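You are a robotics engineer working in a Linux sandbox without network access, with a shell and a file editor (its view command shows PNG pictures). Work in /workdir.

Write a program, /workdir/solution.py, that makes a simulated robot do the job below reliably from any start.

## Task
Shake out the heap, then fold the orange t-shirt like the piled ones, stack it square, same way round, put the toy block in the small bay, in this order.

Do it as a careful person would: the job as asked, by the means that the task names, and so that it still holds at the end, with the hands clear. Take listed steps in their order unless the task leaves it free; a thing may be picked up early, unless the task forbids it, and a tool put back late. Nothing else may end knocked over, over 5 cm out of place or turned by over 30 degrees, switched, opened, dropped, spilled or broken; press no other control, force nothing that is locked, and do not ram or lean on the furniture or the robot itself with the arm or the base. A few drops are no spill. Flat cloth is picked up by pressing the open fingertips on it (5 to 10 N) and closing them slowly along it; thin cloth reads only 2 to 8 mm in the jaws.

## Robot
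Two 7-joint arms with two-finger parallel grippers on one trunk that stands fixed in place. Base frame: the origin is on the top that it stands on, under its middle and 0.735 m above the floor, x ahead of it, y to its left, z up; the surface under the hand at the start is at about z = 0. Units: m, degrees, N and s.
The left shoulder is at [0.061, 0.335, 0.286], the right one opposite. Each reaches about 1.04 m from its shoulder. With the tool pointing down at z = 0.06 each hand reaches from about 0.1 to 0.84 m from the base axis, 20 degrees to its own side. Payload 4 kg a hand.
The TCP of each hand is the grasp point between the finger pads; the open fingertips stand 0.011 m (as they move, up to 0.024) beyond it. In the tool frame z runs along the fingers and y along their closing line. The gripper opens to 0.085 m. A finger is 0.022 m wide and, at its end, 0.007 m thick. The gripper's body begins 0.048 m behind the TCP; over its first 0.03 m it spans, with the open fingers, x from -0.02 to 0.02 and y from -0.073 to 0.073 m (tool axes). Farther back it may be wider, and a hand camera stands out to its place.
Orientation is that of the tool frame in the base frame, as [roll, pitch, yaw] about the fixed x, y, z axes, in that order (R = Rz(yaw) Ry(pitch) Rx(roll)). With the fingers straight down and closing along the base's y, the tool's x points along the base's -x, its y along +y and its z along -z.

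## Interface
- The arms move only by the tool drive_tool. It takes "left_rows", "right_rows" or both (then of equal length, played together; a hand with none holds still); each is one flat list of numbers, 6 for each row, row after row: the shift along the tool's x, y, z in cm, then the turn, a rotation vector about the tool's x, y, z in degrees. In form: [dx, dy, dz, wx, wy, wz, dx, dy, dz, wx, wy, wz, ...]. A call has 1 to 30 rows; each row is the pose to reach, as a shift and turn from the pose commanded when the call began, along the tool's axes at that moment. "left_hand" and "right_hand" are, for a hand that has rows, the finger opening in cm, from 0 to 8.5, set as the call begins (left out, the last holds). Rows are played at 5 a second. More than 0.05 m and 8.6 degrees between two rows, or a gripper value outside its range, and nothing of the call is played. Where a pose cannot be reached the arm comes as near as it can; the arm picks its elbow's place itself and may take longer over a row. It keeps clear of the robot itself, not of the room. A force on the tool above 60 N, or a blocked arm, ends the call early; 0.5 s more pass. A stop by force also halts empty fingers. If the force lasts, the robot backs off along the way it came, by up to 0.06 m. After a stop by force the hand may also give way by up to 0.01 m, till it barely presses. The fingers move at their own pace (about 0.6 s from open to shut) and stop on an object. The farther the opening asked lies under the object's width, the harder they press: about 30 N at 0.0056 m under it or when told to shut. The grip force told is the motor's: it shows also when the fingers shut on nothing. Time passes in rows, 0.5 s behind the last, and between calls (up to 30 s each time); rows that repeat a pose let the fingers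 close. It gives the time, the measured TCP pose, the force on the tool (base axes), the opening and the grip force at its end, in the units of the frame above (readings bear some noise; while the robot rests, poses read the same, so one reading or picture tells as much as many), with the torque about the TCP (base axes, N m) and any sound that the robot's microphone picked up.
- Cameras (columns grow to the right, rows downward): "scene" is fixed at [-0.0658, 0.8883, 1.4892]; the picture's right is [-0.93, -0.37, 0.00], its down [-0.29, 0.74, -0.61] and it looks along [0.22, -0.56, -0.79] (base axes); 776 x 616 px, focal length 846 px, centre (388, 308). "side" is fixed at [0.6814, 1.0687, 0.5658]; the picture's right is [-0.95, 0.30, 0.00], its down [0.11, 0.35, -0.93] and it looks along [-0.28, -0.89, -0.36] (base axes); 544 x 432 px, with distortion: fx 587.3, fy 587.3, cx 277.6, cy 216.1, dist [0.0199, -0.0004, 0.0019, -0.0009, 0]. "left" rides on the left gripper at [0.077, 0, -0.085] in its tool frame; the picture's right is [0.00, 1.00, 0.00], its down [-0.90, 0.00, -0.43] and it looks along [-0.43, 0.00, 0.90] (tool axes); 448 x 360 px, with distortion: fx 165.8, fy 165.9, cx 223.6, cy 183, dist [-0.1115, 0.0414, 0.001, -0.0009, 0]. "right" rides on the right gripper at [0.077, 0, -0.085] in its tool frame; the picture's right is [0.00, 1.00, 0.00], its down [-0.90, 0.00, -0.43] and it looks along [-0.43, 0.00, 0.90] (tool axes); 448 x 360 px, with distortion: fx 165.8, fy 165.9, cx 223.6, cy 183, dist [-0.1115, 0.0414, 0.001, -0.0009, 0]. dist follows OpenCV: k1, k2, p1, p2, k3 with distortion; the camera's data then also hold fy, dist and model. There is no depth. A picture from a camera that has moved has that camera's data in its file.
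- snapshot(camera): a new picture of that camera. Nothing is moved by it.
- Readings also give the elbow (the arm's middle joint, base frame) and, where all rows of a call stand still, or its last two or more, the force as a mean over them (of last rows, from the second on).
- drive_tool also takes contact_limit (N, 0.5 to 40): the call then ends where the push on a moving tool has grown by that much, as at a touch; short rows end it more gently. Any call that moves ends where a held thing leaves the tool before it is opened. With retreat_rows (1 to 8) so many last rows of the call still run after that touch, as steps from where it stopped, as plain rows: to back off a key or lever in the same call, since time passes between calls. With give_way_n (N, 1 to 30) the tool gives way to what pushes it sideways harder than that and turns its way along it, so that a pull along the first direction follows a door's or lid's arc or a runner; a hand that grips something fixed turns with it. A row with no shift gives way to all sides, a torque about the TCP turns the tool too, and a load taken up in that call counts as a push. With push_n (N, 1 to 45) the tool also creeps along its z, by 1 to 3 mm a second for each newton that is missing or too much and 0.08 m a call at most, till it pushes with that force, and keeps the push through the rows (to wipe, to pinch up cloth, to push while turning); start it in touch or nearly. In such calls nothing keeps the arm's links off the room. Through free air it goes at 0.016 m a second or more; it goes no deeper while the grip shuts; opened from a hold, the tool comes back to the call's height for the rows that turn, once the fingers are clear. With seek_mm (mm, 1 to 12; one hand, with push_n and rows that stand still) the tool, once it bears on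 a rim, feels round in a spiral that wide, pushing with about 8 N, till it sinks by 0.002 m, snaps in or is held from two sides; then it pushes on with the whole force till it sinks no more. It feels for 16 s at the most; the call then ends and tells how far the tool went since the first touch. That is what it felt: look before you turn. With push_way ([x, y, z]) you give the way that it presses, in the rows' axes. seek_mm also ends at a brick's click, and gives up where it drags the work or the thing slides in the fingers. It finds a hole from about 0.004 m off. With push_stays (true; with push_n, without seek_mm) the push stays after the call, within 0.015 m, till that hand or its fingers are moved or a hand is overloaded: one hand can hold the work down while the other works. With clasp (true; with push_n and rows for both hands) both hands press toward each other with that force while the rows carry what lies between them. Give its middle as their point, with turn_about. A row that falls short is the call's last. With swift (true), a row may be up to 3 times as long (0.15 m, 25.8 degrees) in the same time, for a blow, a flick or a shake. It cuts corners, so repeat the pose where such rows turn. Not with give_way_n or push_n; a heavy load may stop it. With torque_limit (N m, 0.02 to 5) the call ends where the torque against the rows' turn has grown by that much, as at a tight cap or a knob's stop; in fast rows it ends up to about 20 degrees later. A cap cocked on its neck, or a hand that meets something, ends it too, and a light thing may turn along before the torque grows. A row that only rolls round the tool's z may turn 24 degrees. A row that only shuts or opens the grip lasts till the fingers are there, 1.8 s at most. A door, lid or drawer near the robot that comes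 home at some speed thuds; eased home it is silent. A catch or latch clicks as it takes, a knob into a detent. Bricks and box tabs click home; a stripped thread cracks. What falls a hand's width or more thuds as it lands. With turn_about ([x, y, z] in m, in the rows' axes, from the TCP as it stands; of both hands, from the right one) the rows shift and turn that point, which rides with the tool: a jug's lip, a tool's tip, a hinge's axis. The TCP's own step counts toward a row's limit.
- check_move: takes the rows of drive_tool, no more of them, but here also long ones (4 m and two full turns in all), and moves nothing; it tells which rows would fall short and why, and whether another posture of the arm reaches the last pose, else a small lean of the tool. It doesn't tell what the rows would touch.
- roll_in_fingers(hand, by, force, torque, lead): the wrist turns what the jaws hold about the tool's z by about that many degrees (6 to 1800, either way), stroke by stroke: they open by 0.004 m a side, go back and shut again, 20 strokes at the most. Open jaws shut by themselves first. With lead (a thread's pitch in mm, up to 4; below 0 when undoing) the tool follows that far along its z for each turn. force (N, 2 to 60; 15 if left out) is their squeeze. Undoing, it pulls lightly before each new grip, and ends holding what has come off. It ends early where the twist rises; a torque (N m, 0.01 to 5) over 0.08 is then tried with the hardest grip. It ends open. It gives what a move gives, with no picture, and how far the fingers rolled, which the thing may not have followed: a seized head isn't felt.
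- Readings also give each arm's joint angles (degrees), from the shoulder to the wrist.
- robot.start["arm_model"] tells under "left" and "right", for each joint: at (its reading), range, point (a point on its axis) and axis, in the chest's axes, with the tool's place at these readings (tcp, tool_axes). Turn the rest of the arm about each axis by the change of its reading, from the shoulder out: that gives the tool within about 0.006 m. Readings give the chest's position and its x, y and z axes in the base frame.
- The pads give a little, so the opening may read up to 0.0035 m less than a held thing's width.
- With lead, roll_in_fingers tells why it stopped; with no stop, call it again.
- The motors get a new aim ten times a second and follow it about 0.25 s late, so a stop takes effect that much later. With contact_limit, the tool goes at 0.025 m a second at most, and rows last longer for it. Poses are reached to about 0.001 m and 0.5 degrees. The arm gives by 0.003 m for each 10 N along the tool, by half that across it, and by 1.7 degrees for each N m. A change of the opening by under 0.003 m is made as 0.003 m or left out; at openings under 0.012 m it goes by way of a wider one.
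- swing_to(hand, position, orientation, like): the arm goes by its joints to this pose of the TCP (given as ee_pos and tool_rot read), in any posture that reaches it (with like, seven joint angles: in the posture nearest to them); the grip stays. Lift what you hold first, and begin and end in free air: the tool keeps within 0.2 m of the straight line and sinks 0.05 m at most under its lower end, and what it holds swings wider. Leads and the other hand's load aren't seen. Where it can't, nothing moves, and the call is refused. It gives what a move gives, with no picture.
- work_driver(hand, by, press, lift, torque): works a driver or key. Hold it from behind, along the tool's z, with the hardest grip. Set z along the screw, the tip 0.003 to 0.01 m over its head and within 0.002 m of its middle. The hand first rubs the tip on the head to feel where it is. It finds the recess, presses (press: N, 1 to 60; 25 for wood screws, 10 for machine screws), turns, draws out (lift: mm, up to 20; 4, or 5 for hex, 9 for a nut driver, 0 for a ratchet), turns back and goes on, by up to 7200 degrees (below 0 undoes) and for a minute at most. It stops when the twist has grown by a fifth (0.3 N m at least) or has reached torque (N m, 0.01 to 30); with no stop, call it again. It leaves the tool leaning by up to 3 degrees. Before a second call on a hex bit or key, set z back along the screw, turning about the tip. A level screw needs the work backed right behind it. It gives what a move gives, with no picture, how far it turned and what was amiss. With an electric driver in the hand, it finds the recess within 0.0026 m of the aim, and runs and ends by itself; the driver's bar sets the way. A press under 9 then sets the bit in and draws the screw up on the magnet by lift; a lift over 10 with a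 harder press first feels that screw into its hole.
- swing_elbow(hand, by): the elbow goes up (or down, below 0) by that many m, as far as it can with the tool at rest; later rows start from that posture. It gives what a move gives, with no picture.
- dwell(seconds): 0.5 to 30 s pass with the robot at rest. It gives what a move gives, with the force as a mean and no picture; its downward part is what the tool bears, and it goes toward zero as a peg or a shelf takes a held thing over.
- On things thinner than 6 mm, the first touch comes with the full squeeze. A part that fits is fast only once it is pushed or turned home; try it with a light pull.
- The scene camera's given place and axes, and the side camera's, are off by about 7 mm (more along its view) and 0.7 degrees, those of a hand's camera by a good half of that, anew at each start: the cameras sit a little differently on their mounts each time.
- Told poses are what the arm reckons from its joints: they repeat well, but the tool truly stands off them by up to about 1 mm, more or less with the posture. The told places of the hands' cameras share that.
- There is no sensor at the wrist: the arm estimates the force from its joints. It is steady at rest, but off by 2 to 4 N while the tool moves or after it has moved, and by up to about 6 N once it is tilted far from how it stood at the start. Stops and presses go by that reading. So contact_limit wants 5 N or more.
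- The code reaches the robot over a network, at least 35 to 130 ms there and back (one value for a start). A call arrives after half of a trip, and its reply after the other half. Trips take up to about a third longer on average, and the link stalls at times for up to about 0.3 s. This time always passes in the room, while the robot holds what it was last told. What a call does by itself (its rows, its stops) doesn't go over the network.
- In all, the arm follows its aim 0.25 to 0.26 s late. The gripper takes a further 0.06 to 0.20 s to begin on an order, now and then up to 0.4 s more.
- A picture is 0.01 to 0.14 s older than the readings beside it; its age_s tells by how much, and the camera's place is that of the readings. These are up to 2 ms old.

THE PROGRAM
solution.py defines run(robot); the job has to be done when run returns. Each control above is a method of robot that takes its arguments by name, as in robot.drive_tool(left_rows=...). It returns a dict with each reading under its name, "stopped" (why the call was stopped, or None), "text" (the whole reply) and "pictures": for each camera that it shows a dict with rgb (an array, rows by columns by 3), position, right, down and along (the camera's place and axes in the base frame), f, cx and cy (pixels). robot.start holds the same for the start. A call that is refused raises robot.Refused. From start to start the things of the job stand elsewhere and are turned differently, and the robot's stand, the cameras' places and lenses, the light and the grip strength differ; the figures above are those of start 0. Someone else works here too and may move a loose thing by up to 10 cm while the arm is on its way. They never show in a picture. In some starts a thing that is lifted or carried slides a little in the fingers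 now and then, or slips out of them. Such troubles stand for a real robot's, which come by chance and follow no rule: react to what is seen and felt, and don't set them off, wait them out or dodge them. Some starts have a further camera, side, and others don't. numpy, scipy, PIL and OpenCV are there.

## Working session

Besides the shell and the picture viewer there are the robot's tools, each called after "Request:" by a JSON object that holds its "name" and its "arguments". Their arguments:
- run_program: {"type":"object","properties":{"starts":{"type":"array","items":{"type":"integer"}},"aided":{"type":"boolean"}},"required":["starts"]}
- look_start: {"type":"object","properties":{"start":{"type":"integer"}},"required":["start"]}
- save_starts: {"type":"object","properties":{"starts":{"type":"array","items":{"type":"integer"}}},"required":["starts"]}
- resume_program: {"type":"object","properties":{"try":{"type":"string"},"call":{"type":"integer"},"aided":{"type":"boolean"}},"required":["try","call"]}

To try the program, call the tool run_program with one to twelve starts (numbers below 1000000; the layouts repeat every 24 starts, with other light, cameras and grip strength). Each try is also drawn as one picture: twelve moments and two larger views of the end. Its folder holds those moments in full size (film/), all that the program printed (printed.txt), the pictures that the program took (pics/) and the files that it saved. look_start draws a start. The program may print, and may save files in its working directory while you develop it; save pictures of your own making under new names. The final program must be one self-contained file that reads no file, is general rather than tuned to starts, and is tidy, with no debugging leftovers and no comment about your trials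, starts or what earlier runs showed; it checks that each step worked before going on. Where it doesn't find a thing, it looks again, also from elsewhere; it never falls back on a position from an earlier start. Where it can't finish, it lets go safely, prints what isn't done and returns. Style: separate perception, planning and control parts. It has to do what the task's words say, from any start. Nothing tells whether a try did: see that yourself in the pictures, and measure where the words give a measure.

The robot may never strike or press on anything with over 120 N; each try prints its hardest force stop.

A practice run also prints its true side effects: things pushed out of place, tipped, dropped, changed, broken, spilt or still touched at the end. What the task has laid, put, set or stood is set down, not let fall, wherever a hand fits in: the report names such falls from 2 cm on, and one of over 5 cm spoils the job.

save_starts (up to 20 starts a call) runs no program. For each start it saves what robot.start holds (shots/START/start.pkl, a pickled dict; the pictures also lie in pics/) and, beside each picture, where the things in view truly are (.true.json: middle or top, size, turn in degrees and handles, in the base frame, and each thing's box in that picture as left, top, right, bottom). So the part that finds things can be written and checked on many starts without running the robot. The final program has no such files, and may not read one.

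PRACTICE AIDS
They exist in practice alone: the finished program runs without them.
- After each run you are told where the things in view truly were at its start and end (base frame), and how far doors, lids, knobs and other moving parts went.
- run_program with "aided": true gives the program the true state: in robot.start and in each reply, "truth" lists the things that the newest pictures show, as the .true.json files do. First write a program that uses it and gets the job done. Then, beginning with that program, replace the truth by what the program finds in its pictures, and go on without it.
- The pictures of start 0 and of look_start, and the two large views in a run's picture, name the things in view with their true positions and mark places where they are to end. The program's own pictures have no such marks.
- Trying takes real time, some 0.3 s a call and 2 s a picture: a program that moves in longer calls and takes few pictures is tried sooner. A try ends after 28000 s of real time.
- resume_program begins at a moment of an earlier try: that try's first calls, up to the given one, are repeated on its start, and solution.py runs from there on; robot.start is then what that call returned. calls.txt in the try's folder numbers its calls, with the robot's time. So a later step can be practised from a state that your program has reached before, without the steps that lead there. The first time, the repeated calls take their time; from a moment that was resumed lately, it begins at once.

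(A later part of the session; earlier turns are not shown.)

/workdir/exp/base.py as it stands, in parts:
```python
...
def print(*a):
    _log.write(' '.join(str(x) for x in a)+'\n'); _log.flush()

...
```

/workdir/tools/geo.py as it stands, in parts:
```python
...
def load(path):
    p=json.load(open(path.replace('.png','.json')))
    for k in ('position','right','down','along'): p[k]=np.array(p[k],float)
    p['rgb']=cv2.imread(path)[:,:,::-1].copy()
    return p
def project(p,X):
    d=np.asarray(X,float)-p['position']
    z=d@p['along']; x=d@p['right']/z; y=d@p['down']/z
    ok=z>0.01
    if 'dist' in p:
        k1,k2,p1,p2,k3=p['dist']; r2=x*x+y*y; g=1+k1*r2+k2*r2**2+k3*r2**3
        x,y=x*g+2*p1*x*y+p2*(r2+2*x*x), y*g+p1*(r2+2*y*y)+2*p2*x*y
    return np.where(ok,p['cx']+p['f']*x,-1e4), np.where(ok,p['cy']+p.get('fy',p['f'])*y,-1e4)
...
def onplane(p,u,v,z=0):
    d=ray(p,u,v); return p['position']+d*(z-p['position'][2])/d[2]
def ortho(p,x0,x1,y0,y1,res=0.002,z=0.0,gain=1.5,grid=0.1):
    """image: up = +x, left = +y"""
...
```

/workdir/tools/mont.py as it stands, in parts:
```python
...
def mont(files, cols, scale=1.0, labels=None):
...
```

View /workdir/out/a.png

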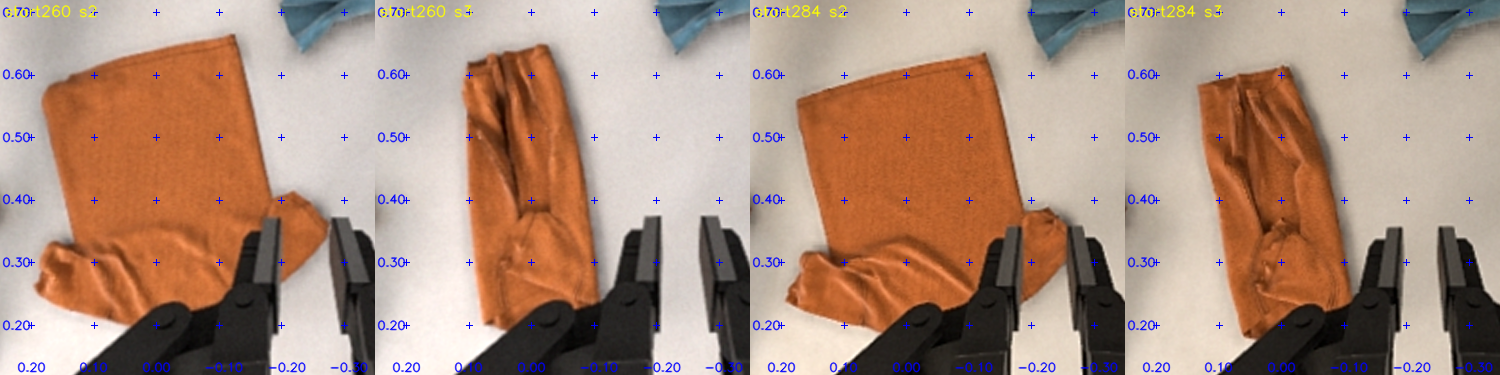

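View /workdir/out/b.png

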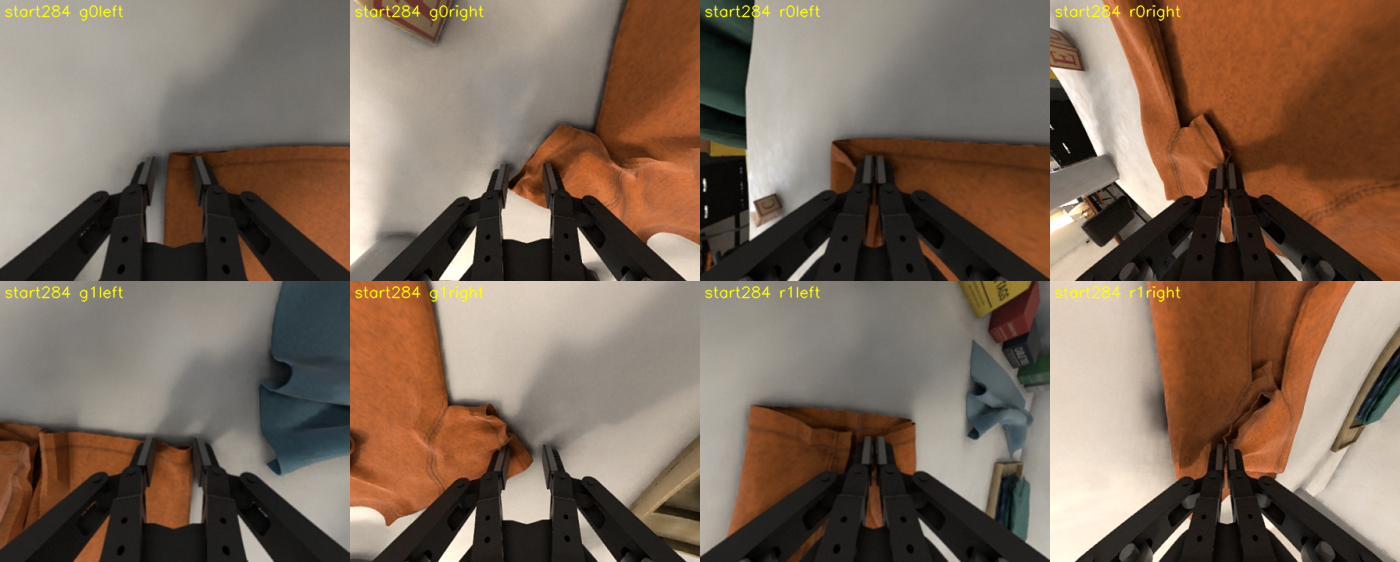

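```bash
cd /workdir; python - <<'E'
import json,glob,numpy as np
for i in range(24):
    T={}
    for f in glob.glob(f'shots/{i}/pics/*.true.json'):
        for t in json.load(open(f))['things']: T[t['name']]=t
    if i==0: print({k:list(v) for k,v in T.items()})
    g=lambda n,k='centre': T[n].get(k) if n in T else None
    tw=T.get('blue towel',{}).get('own_corners')
    s=T['orange t-shirt']; n=np.array(s['neck'])-s['centre']
    te=T['folded teal t-shirt']
    print(i,'heap',s['centre'][:2],round(np.degrees(np.arctan2(n[1],n[0]))),'blk',(g('toy block') or [0,0])[:2],'teal',te['centre'][:2],[v for k,v in te.items() if 'turn' in k or 'yaw' in k],'towel',tw and [c[:2] for c in tw[2:]], 'side' if glob.glob(f'shots/{i}/pics/*side.png') else '')
E
```

```text
{'orange t-shirt': ['name', 'centre', 'corners', 'top_z', 'own_corners', 'lies_open', 'neck', 'box'], 'toy block': ['name', 'centre', 'size', 'yaw', 'tilt', 'foot_top_z', 'box'], 'small bay': ['name', 'top', 'size', 'yaw'], 'folded teal t-shirt': ['name', 'centre', 'size', 'yaw', 'tilt', 'foot_top_z', 'box'], 'folded blue t-shirt': ['name', 'centre', 'size', 'yaw', 'tilt', 'foot_top_z', 'box'], 'memory tray': ['name', 'centre', 'size', 'yaw', 'tilt', 'foot_top_z', 'box']}
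0 heap [0.646, -0.04] -23 blk [0.347, 0.271] teal [0.415, -0.418] [-82.0] towel None side
1 heap [0.698, 0.218] -11 blk [0.369, 0.419] teal [0.399, -0.337] [-76.0] towel None side
2 heap [0.666, 0.065] -11 blk [0.301, 0.299] teal [0.372, -0.479] [-81.0] towel [[0.752, -0.189], [0.578, -0.227]] side
3 heap [0.709, 0.169] -6 blk [0.388, 0.463] teal [0.39, -0.246] [-67.0] towel None side
4 heap [0.723, 0.197] -20 blk [0.382, 0.432] teal [0.417, -0.256] [-75.0] towel [[0.802, -0.039], [0.628, -0.077]] side
5 heap [0.716, 0.005] -17 blk [0.37, 0.342] teal [0.421, -0.347] [-110.0] towel None side
6 heap [0.631, -0.012] -15 blk [0.385, 0.291] teal [0.427, -0.45] [-91.0] towel None side
7 heap [0.48, 0.159] 37 blk [0.02, 0.149] teal [0.563, -0.292] [-40.0] towel [[0.665, 0.116], [0.569, -0.035]] side
8 heap [0.581, 0.02] 3 blk [0.314, 0.282] teal [0.357, -0.4] [-80.0] towel [[0.752, -0.189], [0.578, -0.227]] side
9 heap [0.666, 0.212] 2 blk [0.356, 0.425] teal [0.414, -0.36] [-90.0] towel [[0.802, -0.039], [0.628, -0.077]] side
10 heap [0.681, 0.275] -27 blk [0.363, 0.556] teal [0.38, -0.205] [-87.0] towel None side
11 heap [0.686, 0.171] -22 blk [0.382, 0.447] teal [0.381, -0.353] [-94.0] towel [[0.802, -0.039], [0.628, -0.077]] side
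12 heap [0.687, 0.152] -13 blk [0.383, 0.411] teal [0.384, -0.362] [-103.0] towel None side
13 heap [0.646, -0.011] -27 blk [0.389, 0.256] teal [0.401, -0.48] [-107.0] towel [[0.802, -0.239], [0.628, -0.277]] side
14 heap [0.651, 0.115] 2 blk [0.313, 0.389] teal [0.375, -0.329] [-102.0] towel [[0.752, -0.089], [0.578, -0.127]] side
15 heap [0.62, 0.034] -9 blk [0.385, 0.367] teal [0.413, -0.359] [-91.0] towel [[0.802, -0.139], [0.628, -0.177]] side
16 heap [0.645, 0.215] -18 blk [0.373, 0.562] teal [0.384, -0.187] [-71.0] towel None side
17 heap [0.63, 0.015] 4 blk [0.336, 0.238] teal [0.345, -0.562] [-92.0] towel None side
18 heap [0.71, 0.113] -28 blk [0.35, 0.317] teal [0.446, -0.336] [-101.0] towel None side
19 heap [0.62, 0.02] -16 blk [0.312, 0.286] teal [0.36, -0.419] [-84.0] towel [[0.752, -0.189], [0.578, -0.227]] side
20 heap [0.633, 0.013] -11 blk [0.387, 0.272] teal [0.437, -0.561] [-86.0] towel [[0.802, -0.189], [0.628, -0.227]] side
21 heap [0.637, 0.138] -9 blk [0.359, 0.4] teal [0.375, -0.385] [-68.0] towel None side
22 heap [0.68, -0.056] -15 blk [0.38, 0.27] teal [0.412, -0.45] [-79.0] towel [[0.802, -0.189], [0.628, -0.227]] side
23 heap [0.597, 0.271] -20 blk [0.302, 0.579] teal [0.342, -0.122] [-97.0] towel [[0.752, 0.111], [0.578, 0.073]] side
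```

```bash
cd /workdir; python - <<'E'
from tools.v import *
p=load('start0/pics/000_scene.png')
for n,(u,v,z) in dict(tabR0=(270,81,0),tabR1=(621,171,0),floorwall=(622,347,-0.735),floorwall2=(776,392,-0.735),tabL0=(50,388,0),tabL1=(131,506,0),tabL2=(300,568,0),near=(485,610,0),mastbase=(518,412,0)).items(): print(n,onplane(p,u,v,z).round(3))
ims=[]
for i in (20,23,7,10):
    p=load(f'shots/{i}/pics/000_scene.png'); ims.append(ortho(p,-0.2,1.0,-0.9,1.0,res=0.003,gain=1.3,grid=0.2))
cv2.imwrite('out/a.png',mont(ims,2,1.0,['20','23','7','10']))
E
```

```text
tabR0 [ 0.953 -0.789  0.   ]
tabR1 [-0.033 -0.793  0.   ]
floorwall [-0.192 -0.822 -0.735]
floorwall2 [-0.668 -0.83  -0.735]
tabL0 [0.926 0.281 0.   ]
tabL1 [ 0.63   0.443 -0.   ]
tabL2 [0.284 0.434 0.   ]
near [-0.047  0.383  0.   ]
mastbase [ 0.012 -0.021  0.   ]
```

View /workdir/out/a.png

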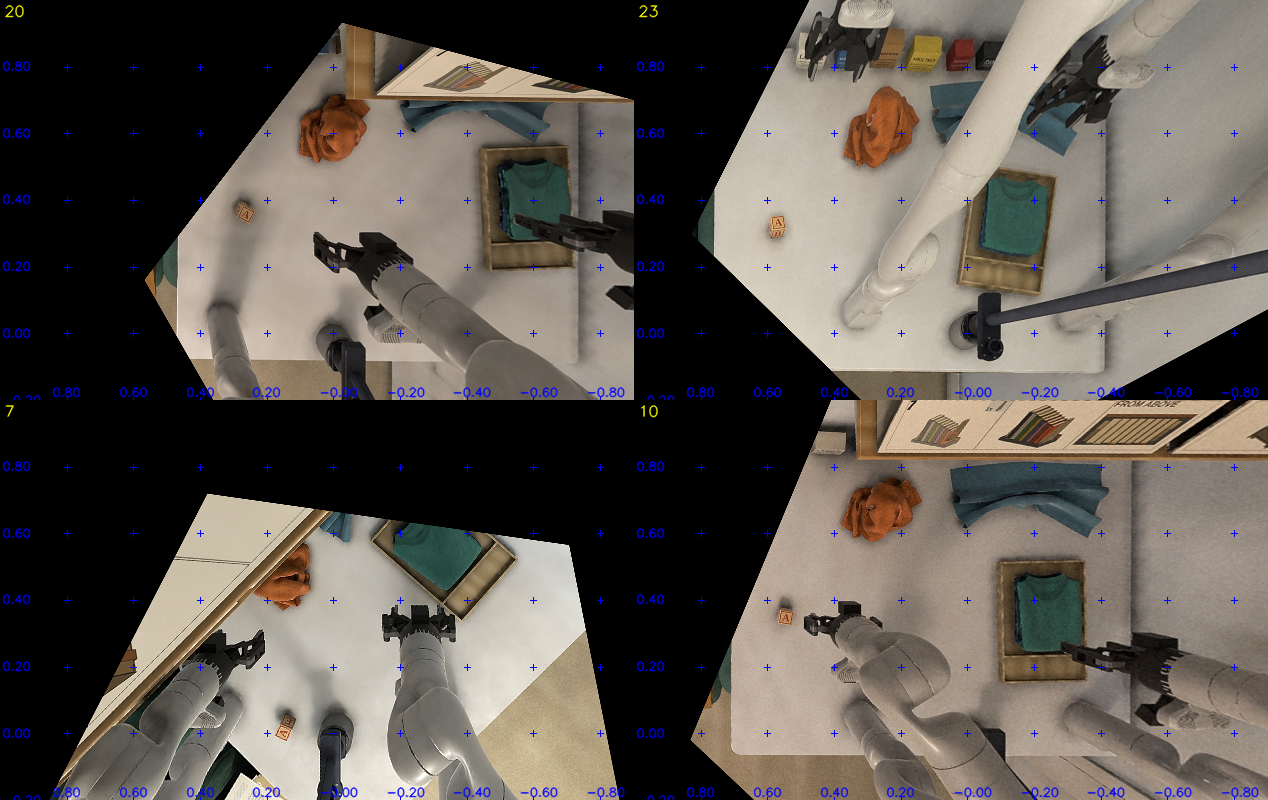

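```bash
cd /workdir; for k in 236 260 284; do echo == $k; awk '/^s1/{f=1} f' runs/008_start$k/log.txt | sed -n 2,11p | cut -c1-120; done; echo; awk '/^s2/{f=1} f' runs/008_start284/log.txt | cut -c1-170 | head -48
```

```text
== 236
   call 17 rows, t 31.6 real 6.3 stopped None []
      left [0.4007 0.0901 0.0279] err 0.0021 F [0.1, 1.9, 3.5] w 0.0352 0.6 [54.3, 41.1, 27.9, 113.2, -33.8, 33.5, -111.
      right [ 0.4543 -0.0709  0.0274] err 0.0015 F [-0.3, -1.3, 5.5] w 0.0348 0.0 [21.9, 45.1, -17.5, 100.5, 20.5, 37.7,
   call 1 rows, t 37.1 real 42.0 stopped None []
      left [0.4006 0.0897 0.0286] err 0.0028 F [0.0, 1.0, 4.3] w 0.0008 40.9 [54.5, 41.1, 28.1, 113.3, -33.8, 33.5, -111
      right [ 0.4539 -0.0703  0.0282] err 0.0023 F [-1.2, -1.3, 7.8] w 0.0047 9.3 [21.9, 44.8, -17.6, 100.8, 20.6, 37.3,
   call 8 rows, t 39.3 real 17.8 stopped None []
      left [0.2125 0.0302 0.0307] err 0.0015 F [0.1, 1.0, 2.6] w 0.0008 40.9 [83.2, 35.3, 27.0, 127.9, -37.9, 24.4, -133
      right [ 0.2662 -0.1313  0.0316] err 0.0017 F [2.4, -0.9, 4.7] w 0.0053 10.2 [35.8, 31.4, -10.4, 136.2, 23.4, 13.7,
   call 4 rows, t 40.7 real 8.6 stopped None []
== 260
   call 17 rows, t 37.8 real 7.3 stopped None []
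      left [0.4346 0.0942 0.0283] err 0.0009 F [0.4, 1.3, 2.2] w 0.0347 0.0 [67.2, 53.6, 56.9, 108.0, -57.2, 53.3, -89.7
      right [ 0.4882 -0.0679  0.0282] err 0.0017 F [-1.2, -1.2, 1.2] w 0.0347 0.0 [21.4, 47.3, -16.0, 94.0, 17.6, 41.4, 
   call 1 rows, t 39.0 real 8.9 stopped None []
      left [0.4345 0.0943 0.0292] err 0.0006 F [0.3, 1.4, 2.2] w 0.002 27.1 [67.2, 53.5, 56.9, 108.0, -57.1, 53.3, -89.8
      right [ 0.4881 -0.0678  0.029 ] err 0.0014 F [-1.4, -0.3, 1.5] w 0.0026 26.8 [21.3, 47.2, -16.1, 94.0, 17.6, 41.4,
   call 8 rows, t 41.4 real 13.4 stopped None []
      left [0.234  0.0289 0.0301] err 0.0002 F [3.1, 1.6, 2.7] w 0.002 26.6 [99.4, 47.5, 58.8, 126.3, -63.0, 45.1, -105.
      right [ 0.2866 -0.1319  0.0306] err 0.0012 F [-1.0, -1.3, 0.6] w 0.0026 26.8 [32.7, 32.4, -10.7, 133.3, 20.9, 15.7
   call 4 rows, t 42.8 real 7.3 stopped None []
== 284
   call 17 rows, t 32.8 real 6.4 stopped None []
      left [0.3992 0.0855 0.0311] err 0.0012 F [0.5, 0.8, 0.5] w 0.0356 0.2 [54.0, 40.9, 26.8, 112.1, -31.1, 34.7, -114.
      right [ 0.4514 -0.0767  0.0311] err 0.0010 F [-0.3, -0.4, -0.9] w 0.0348 0.0 [19.4, 44.8, -20.8, 101.4, 24.0, 38.4
   call 1 rows, t 34.0 real 9.6 stopped None []
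      left [0.3992 0.0853 0.0316] err 0.0007 F [0.6, 0.6, 1.1] w 0.0016 29.3 [54.0, 40.8, 26.8, 112.1, -31.1, 34.7, -114
      right [ 0.4513 -0.0767  0.0316] err 0.0007 F [-0.3, -0.4, -0.2] w 0.0028 29.1 [19.4, 44.7, -20.8, 101.4, 24.0, 38.
   call 8 rows, t 36.3 real 16.7 stopped None []
      left [0.2066 0.0223 0.0305] err 0.0005 F [1.3, 0.9, 2.1] w 0.0016 28.5 [82.4, 35.3, 24.8, 127.0, -35.9, 24.5, -136
      right [ 0.2586 -0.1397  0.0312] err 0.0013 F [2.3, -0.9, 2.8] w 0.0028 28.9 [34.4, 31.2, -12.1, 138.0, 29.9, 12.9,
   call 4 rows, t 37.6 real 9.9 stopped None []

s2 ([[0.567, 0.172, 0.002], [0.637, -0.131, 0.011], [0.339, -0.274, 0.016], [0.258, 0.173, 0.003]], [0.198, -0.069, 0.002], 0.95, 0.023)
   call 15 rows, t 45.3 real 6.5 stopped None []
      left [0.551  0.1639 0.0275] err 0.0030 F [-2.0, -1.6, 9.6] w 0.0352 1.3 [42.0, 44.1, 23.5, 110.3, -15.4, 12.7, -25.6]
      right [0.2686 0.1746 0.0252] err 0.0034 F [-0.5, -3.2, 7.9] w 0.0352 0.9 [52.1, 54.1, -28.2, 83.7, 30.4, 50.1, -76.9]
   call 1 rows, t 47.3 real 10.6 stopped None []
      left [0.5522 0.1623 0.0287] err 0.0048 F [-0.2, -3.6, 10.4] w 0.002 28.8 [41.7, 44.0, 23.2, 110.1, -15.4, 12.8, -25.5]
      right [0.27   0.1746 0.0262] err 0.0041 F [0.1, -3.5, 9.1] w 0.0028 23.3 [51.1, 54.2, -29.4, 83.8, 31.2, 50.1, -77.1]
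   call 12 rows, t 51.8 real 27.5 stopped None []
      left [0.571  0.0413 0.0305] err 0.0011 F [-2.5, -2.2, 1.5] w 0.002 29.2 [52.3, 64.7, 15.5, 62.0, 19.9, 69.2, -61.5]
      right [ 0.3322 -0.0908  0.0329] err 0.0002 F [1.5, 2.6, 0.2] w 0.0028 23.3 [-16.1, 50.9, -45.7, 129.5, 24.6, 9.0, -27.3]
   call 4 rows, t 53.4 real 7.3 stopped None []
      left [ 0.5826 -0.0063  0.0313] err 0.0014 F [-2.3, -0.9, 3.2] w 0.016 0.2 [52.9, 70.9, 15.1, 46.7, 18.5, 79.0, -60.1]
      right [ 0.3433 -0.1399  0.0329] err 0.0005 F [-0.1, 1.4, -0.6] w 0.0156 0.0 [-26.5, 52.3, -48.3, 129.3, 26.7, 14.3, -21.7]
   call 2 rows, t 54.4 real 5.4 stopped None []
      left [ 0.5827 -0.0064  0.0909] err 0.0014 F [0.0, -2.1, 1.1] w 0.016 0.0 [52.9, 66.1, 15.3, 45.9, 18.8, 83.5, -57.4]
      right [ 0.3434 -0.1399  0.0927] err 0.0005 F [0.5, 1.6, -1.7] w 0.0156 0.0 [-33.6, 46.5, -60.2, 127.6, 22.7, 24.9, -23.5]
   call 8 rows, t 56.5 real 4.7 stopped None []
      left [ 0.6205 -0.1308  0.0278] err 0.0038 F [-1.6, -0.7, 6.8] w 0.0356 0.9 [50.1, 66.0, 9.7, 50.4, 10.4, 54.2, -65.5]
      right [ 0.3503 -0.2693  0.0249] err 0.0027 F [0.6, -0.7, 8.3] w 0.0352 1.0 [-8.4, 36.0, -26.6, 133.7, 49.4, 19.9, -47.8]
   call 1 rows, t 58.7 real 11.3 stopped None []
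      left [ 0.6207 -0.1307  0.029 ] err 0.0049 F [-1.0, -0.8, 7.8] w 0.0036 24.8 [50.1, 66.0, 9.8, 50.1, 10.4, 54.6, -65.5]
      right [ 0.3508 -0.2678  0.0262] err 0.0043 F [1.0, 1.5, 9.6] w 0.0024 28.9 [-8.3, 35.9, -27.0, 133.4, 48.9, 20.6, -47.6]
   call 12 rows, t 61.7 real 19.5 stopped None []
      left [ 0.5825 -0.0108  0.031 ] err 0.0014 F [-0.3, 0.5, 0.9] w 0.0032 24.1 [25.1, 48.4, -7.3, 106.5, 9.1, -9.3, -56.7]
      right [ 0.2874 -0.0045  0.0326] err 0.0010 F [1.2, -1.7, 0.7] w 0.0024 28.8 [51.1, 55.0, -28.5, 91.9, 39.2, 72.4, -84.9]
   call 4 rows, t 63.4 real 9.4 stopped None []
      left [0.5706 0.0371 0.0313] err 0.0006 F [0.4, -1.5, 0.5] w 0.016 0.1 [18.1, 46.8, -10.0, 112.9, 12.5, -13.5, -54.7]
      right [0.2759 0.0434 0.0325] err 0.0012 F [1.6, -2.5, -0.6] w 0.0156 0.1 [55.0, 58.7, -29.5, 82.3, 38.2, 78.1, -84.4]
   call 11 rows, t 66.6 real 7.7 stopped None []
      left [0.4007 0.1002 0.3599] err 0.0007 F [-1.8, -2.2, 0.6] w 0.0164 0.1 [33.0, 1.1, -14.4, 101.0, 20.7, 62.3, -54.7]
      right [ 0.401  -0.2194  0.3606] err 0.0013 F [-0.4, -1.3, -0.4] w 0.0156 0.0 [9.2, -9.6, -14.5, 110.1, 8.9, 56.7, -27.3]
s3 ([[0.585, 0.069, 0.01], [0.578, 0.032, 0.021], [0.266, 0.029, 0.016], [0.31, -0.058, 0.009]], [0.198, -0.026, 0.002], 0.5, 0.034)
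```

```bash
cd /workdir; python - <<'E'
from tools.v import *
for i in range(24):
    s=pk(f'shots/{i}/start.pkl'); print(i,np.round(s['left_ee_pos'],2),np.round(s['left_tool_rot']),np.round(s['right_ee_pos'],2),np.round(s['right_tool_rot']),list(s['pictures']),np.round(s['pictures']['scene']['position'],2))
ims=[];lab=[]
for i in (7,23,17):
    s=pk(f'shots/{i}/start.pkl')
    for h in ('left','right'): ims.append(rgb(s['pictures'][h],None,1.3)); lab.append(f'{i} {h}')
    ims.append(rgb(s['pictures']['scene'],(448,356),1.3)); lab.append('scene')
cv2.imwrite('out/a.png',mont(ims,3,1.0,lab))
E
```

```text
0 [0.44 0.13 0.35] [-180.    0. -180.] [ 0.42 -0.18  0.32] [ 180.    0. -180.] ['scene', 'right', 'left', 'side'] [-0.07  0.89  1.49]
1 [0.45 0.31 0.31] [ 180.    0. -180.] [ 0.37 -0.09  0.37] [ 180.    0. -180.] ['scene', 'right', 'left', 'side'] [0.7  0.62 0.84]
2 [0.37 0.08 0.35] [180.   0. 180.] [ 0.46 -0.28  0.28] [180.   0. 180.] ['scene', 'right', 'left', 'side'] [-0.28 -0.59  0.85]
3 [0.39 0.24 0.35] [ 180.    0. -180.] [ 0.44 -0.12  0.33] [180.   0. 180.] ['scene', 'right', 'left', 'side'] [-0.24  0.92  0.98]
4 [0.47 0.28 0.36] [ 180.    0. -180.] [ 0.46 -0.07  0.28] [-180.    0.  180.] ['scene', 'right', 'left', 'side'] [-0.16  1.01  0.88]
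5 [0.41 0.21 0.35] [180.  -0. 180.] [ 0.44 -0.12  0.32] [180.   0. 180.] ['scene', 'right', 'left', 'side'] [0.71 0.62 0.74]
6 [0.44 0.12 0.31] [180.   0. 180.] [ 0.4  -0.23  0.37] [-180.    0. -180.] ['scene', 'right', 'left', 'side'] [0.72 0.36 0.91]
7 [0.43 0.17 0.27] [-180.    0.  180.] [ 0.49 -0.23  0.28] [180.   0. 180.] ['scene', 'right', 'left', 'side'] [ 0.85 -0.19  1.01]
8 [0.45 0.11 0.31] [ 180.    0. -180.] [ 0.48 -0.25  0.31] [-180.    0.  180.] ['scene', 'right', 'left', 'side'] [0.5  0.87 0.98]
9 [0.46 0.29 0.29] [-180.    0. -180.] [ 0.44 -0.12  0.29] [ 180.    0. -180.] ['scene', 'right', 'left', 'side'] [0.71 0.52 0.92]
10 [0.42 0.48 0.27] [180.  -0. 180.] [ 0.38 -0.    0.35] [180.   0. 180.] ['scene', 'right', 'left', 'side'] [0.58 0.68 1.  ]
11 [0.45 0.3  0.37] [ 180.    0. -180.] [ 0.54 -0.08  0.28] [180.   0. 180.] ['scene', 'right', 'left', 'side'] [0.75 0.74 0.7 ]
12 [0.41 0.21 0.27] [-180.    0.  180.] [ 0.36 -0.1   0.35] [180.   0. 180.] ['scene', 'right', 'left', 'side'] [0.72 0.58 0.84]
13 [0.45 0.1  0.3 ] [ 180.    0. -180.] [ 0.46 -0.29  0.32] [-180.    0.  180.] ['scene', 'right', 'left', 'side'] [0.34 0.65 0.71]
14 [0.47 0.35 0.31] [-180.    0.  180.] [ 0.43 -0.16  0.33] [-180.    0. -180.] ['scene', 'right', 'left', 'side'] [0.69 0.61 0.77]
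15 [0.43 0.16 0.3 ] [ 180.    0. -180.] [ 0.5  -0.21  0.28] [-180.    0.  180.] ['scene', 'right', 'left', 'side'] [-0.32  0.99  1.35]
16 [0.26 0.76 0.26] [180.  -0. 180.] [ 0.37 -0.04  0.32] [180.   0. 180.] ['scene', 'right', 'left', 'side'] [0.51 0.92 0.99]
17 [0.46 0.06 0.37] [-180.    0. -180.] [ 0.38 -0.26  0.34] [180.   0. 180.] ['scene', 'right', 'left', 'side'] [0.66 0.88 0.91]
18 [0.42 0.18 0.35] [180.   0. 180.] [ 0.36 -0.1   0.34] [ 180.    0. -180.] ['scene', 'right', 'left', 'side'] [0.64 0.53 0.82]
19 [0.43 0.15 0.34] [-180.    0. -180.] [ 0.47 -0.28  0.28] [180.   0. 180.] ['scene', 'right', 'left', 'side'] [0.03 0.63 0.7 ]
20 [0.44 0.14 0.28] [-180.    0.  180.] [ 0.48 -0.25  0.29] [180.   0. 180.] ['scene', 'right', 'left', 'side'] [0.71 0.48 0.85]
21 [0.33 0.18 0.37] [180.   0. 180.] [ 0.45 -0.11  0.32] [-180.   -0.  180.] ['scene', 'right', 'left', 'side'] [0.56 0.76 0.71]
22 [0.43 0.16 0.33] [-180.    0.  180.] [ 0.48 -0.26  0.33] [180.   0. 180.] ['scene', 'right', 'left', 'side'] [0.6  0.5  0.86]
23 [0.4  0.53 0.35] [ 180.    0. -180.] [0.38 0.01 0.29] [180.   0. 180.] ['scene', 'right', 'left', 'side'] [-0.43  0.8   1.13]
```

View /workdir/out/a.png

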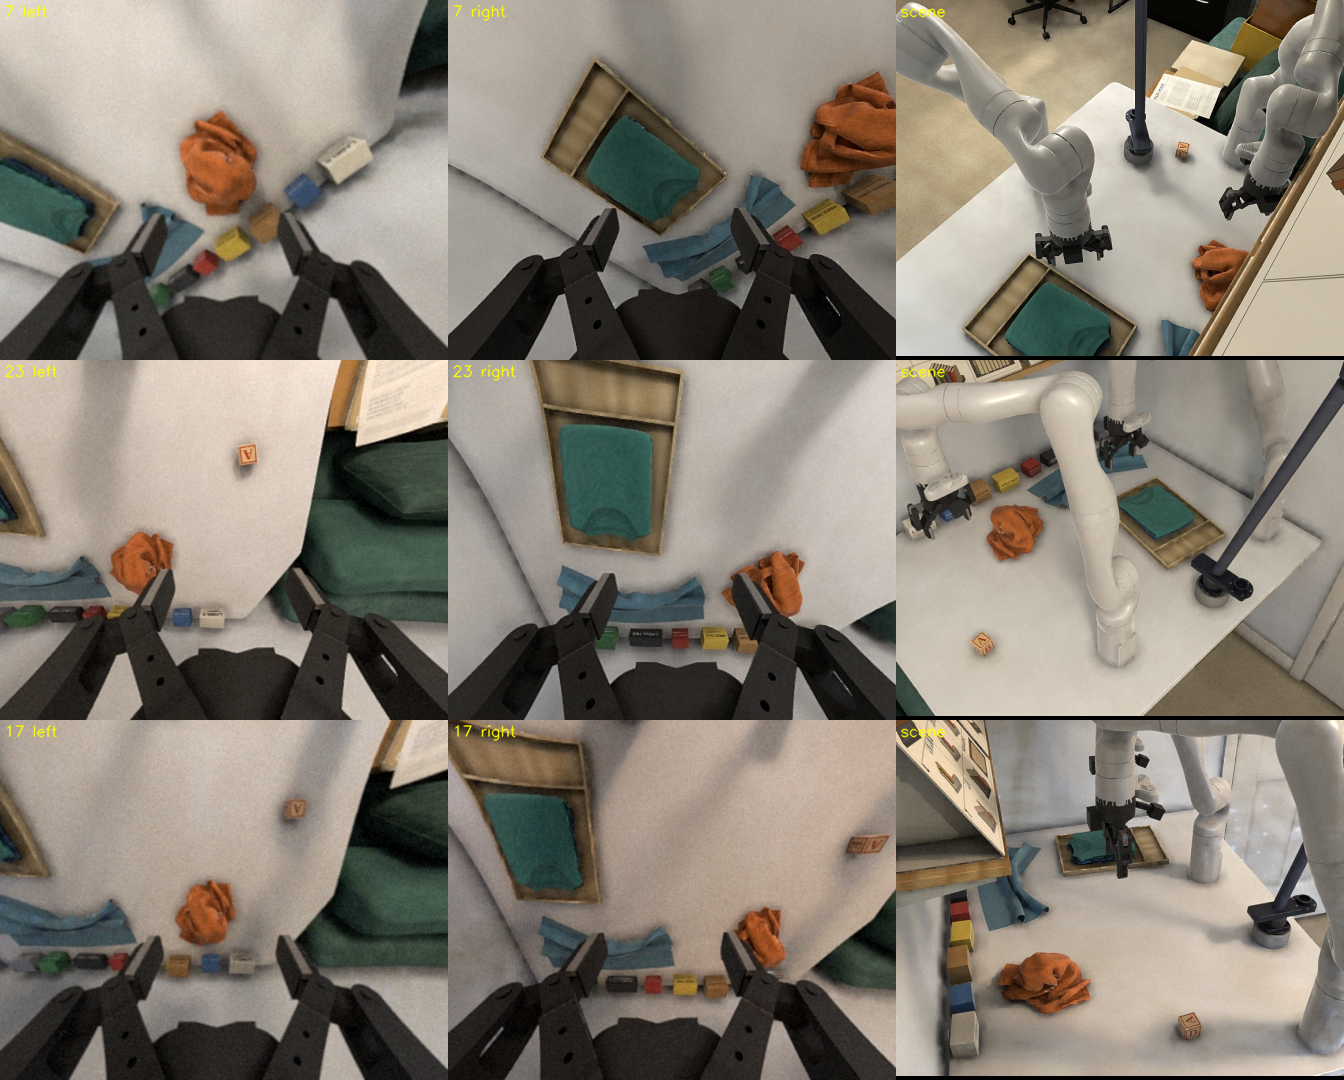

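```bash
cd /workdir; python - <<'E'
from tools.v import *
import json
def wb(rgb):
    im=cv2.GaussianBlur(rgb.astype(np.float32),(0,0),0.8)+4
    top=im[:200].reshape(-1,3); sat=(top.max(1)-top.min(1))/top.max(1)
    sel=top[(top.mean(1)>np.percentile(top.mean(1),45))&(sat<0.3)]
    return im/np.median(sel,0)
R={}
for i in range(24):
    s=pk(f'shots/{i}/start.pkl'); T={}
    for f in glob.glob(f'shots/{i}/pics/*.true.json'):
        for t in json.load(open(f))['things']: T[t['name']]=t
    for h in ('left','right'):
        p=s['pictures'][h]; p={k:(np.array(v) if isinstance(v,list) else v) for k,v in p.items()}
        im=wb(p['rgb'])
        def samp(name,X):
            u,v=project(p,X)
            for a,b in zip(np.atleast_1d(u),np.atleast_1d(v)):
                if 3<a<444 and 3<b<200: R.setdefault(name,[]).append(im[int(b+.5),int(a+.5)])
        rs=np.random.RandomState(0)
        def disc(c,r,n=60): return np.array(c)+np.c_[rs.uniform(-r,r,(n,2)),np.zeros(n)]
        samp('shirt',disc(np.array(T['orange t-shirt']['centre'])+[0,0,.02],0.04))
        samp('teal',disc(np.array(T['folded teal t-shirt']['centre'])+[0,0,.01],0.07))
        if 'toy block' in T: samp('block',disc(np.array(T['toy block']['centre'])+[0,0,.02],0.01))
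        samp('bay',disc(T['small bay']['top'],0.025))
        if 'blue towel' in T: samp('towel',disc(T['blue towel']['centre'],0.025))
        samp('table',disc([0.4,T['orange t-shirt']['centre'][1]-0.05,0],0.09))
for k,v in R.items():
    v=np.array(v); f=np.c_[np.log(v[:,0]/v[:,1]),np.log(v[:,1]/v[:,2]),v.max(1)]
    print(k,len(v),*[np.percentile(f[:,j],[1,10,50,90,99]).round(2) for j in range(3)])
s=pk('shots/3/start.pkl'); print({k:(v if k!='rgb' else v.shape) for k,v in s['pictures']['left'].items()})
ims=[]
for i in (7,23,17,4):
    s=pk(f'shots/{i}/start.pkl'); p=s['pictures']['right']; im=wb(p['rgb'])
    a=np.log(im[...,0]/im[...,1]); b=np.log(im[...,1]/im[...,2])
    if i==17:
        for n,(u,v) in dict(black=(170,264),red=(205,264),yellow=(237,265),brown=(267,266)).items(): print(n,a[v,u].round(2),b[v,u].round(2),im[v,u].max().round(2))
        im=wb(s['pictures']['left']['rgb']); a=np.log(im[...,0]/im[...,1]); b=np.log(im[...,1]/im[...,2])
        for n,(u,v) in dict(green=(52,243),red=(118,242),brown=(178,245),blue=(211,244),white=(241,244),sofa=(400,200),sofa2=(400,120)).items(): print(n,a[v,u].round(2),b[v,u].round(2),im[v,u].max().round(2))
E
```

```text
teal 1685 [-0.65 -0.61 -0.56 -0.47 -0.39] [-0.05  0.02  0.04  0.06  0.07] [0.36 0.41 0.46 0.5  0.53]
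block 1727 [0.01 0.19 0.28 0.48 0.62] [0.01 0.24 0.3  0.34 0.39] [0.63 0.73 0.9  1.02 1.09]
table 2826 [-0.01 -0.01  0.    0.01  0.56] [-0.01 -0.01  0.    0.01  0.57] [0.73 0.82 0.97 1.03 1.07]
bay 1180 [0.08 0.1  0.13 0.15 0.16] [0.19 0.23 0.28 0.31 0.34] [0.42 0.56 0.69 0.81 0.88]
shirt 273 [0.41 0.51 0.55 0.66 0.94] [0.33 0.48 0.62 0.73 0.91] [0.23 0.38 0.78 0.88 0.99]
{'position': array([0.3181, 0.2368, 0.4383]), 'right': array([-1.6e-03,  1.0e+00,  3.0e-04]), 'down': array([0.9027, 0.0013, 0.4302]), 'along': array([ 0.4302,  0.001 , -0.9027]), 'f': 165.8, 'cx': 223.6, 'cy': 183.0, 'fy': 165.9, 'dist': array([-0.1115,  0.0414,  0.001 , -0.0009,  0.    ]), 'model': 'radial', 'age_s': 0.038, 'rgb': (360, 448, 3)}
black -0.03 -0.07 0.2
red 0.89 0.11 0.62
yellow 0.15 0.76 0.89
brown 0.25 0.37 0.72
green -0.52 0.28 0.49
red 0.89 0.04 0.61
brown 0.25 0.38 0.69
blue -0.35 -0.31 0.57
white 0.02 0.05 0.71
sofa -0.34 0.1 0.49
sofa2 -0.39 0.05 0.1
```

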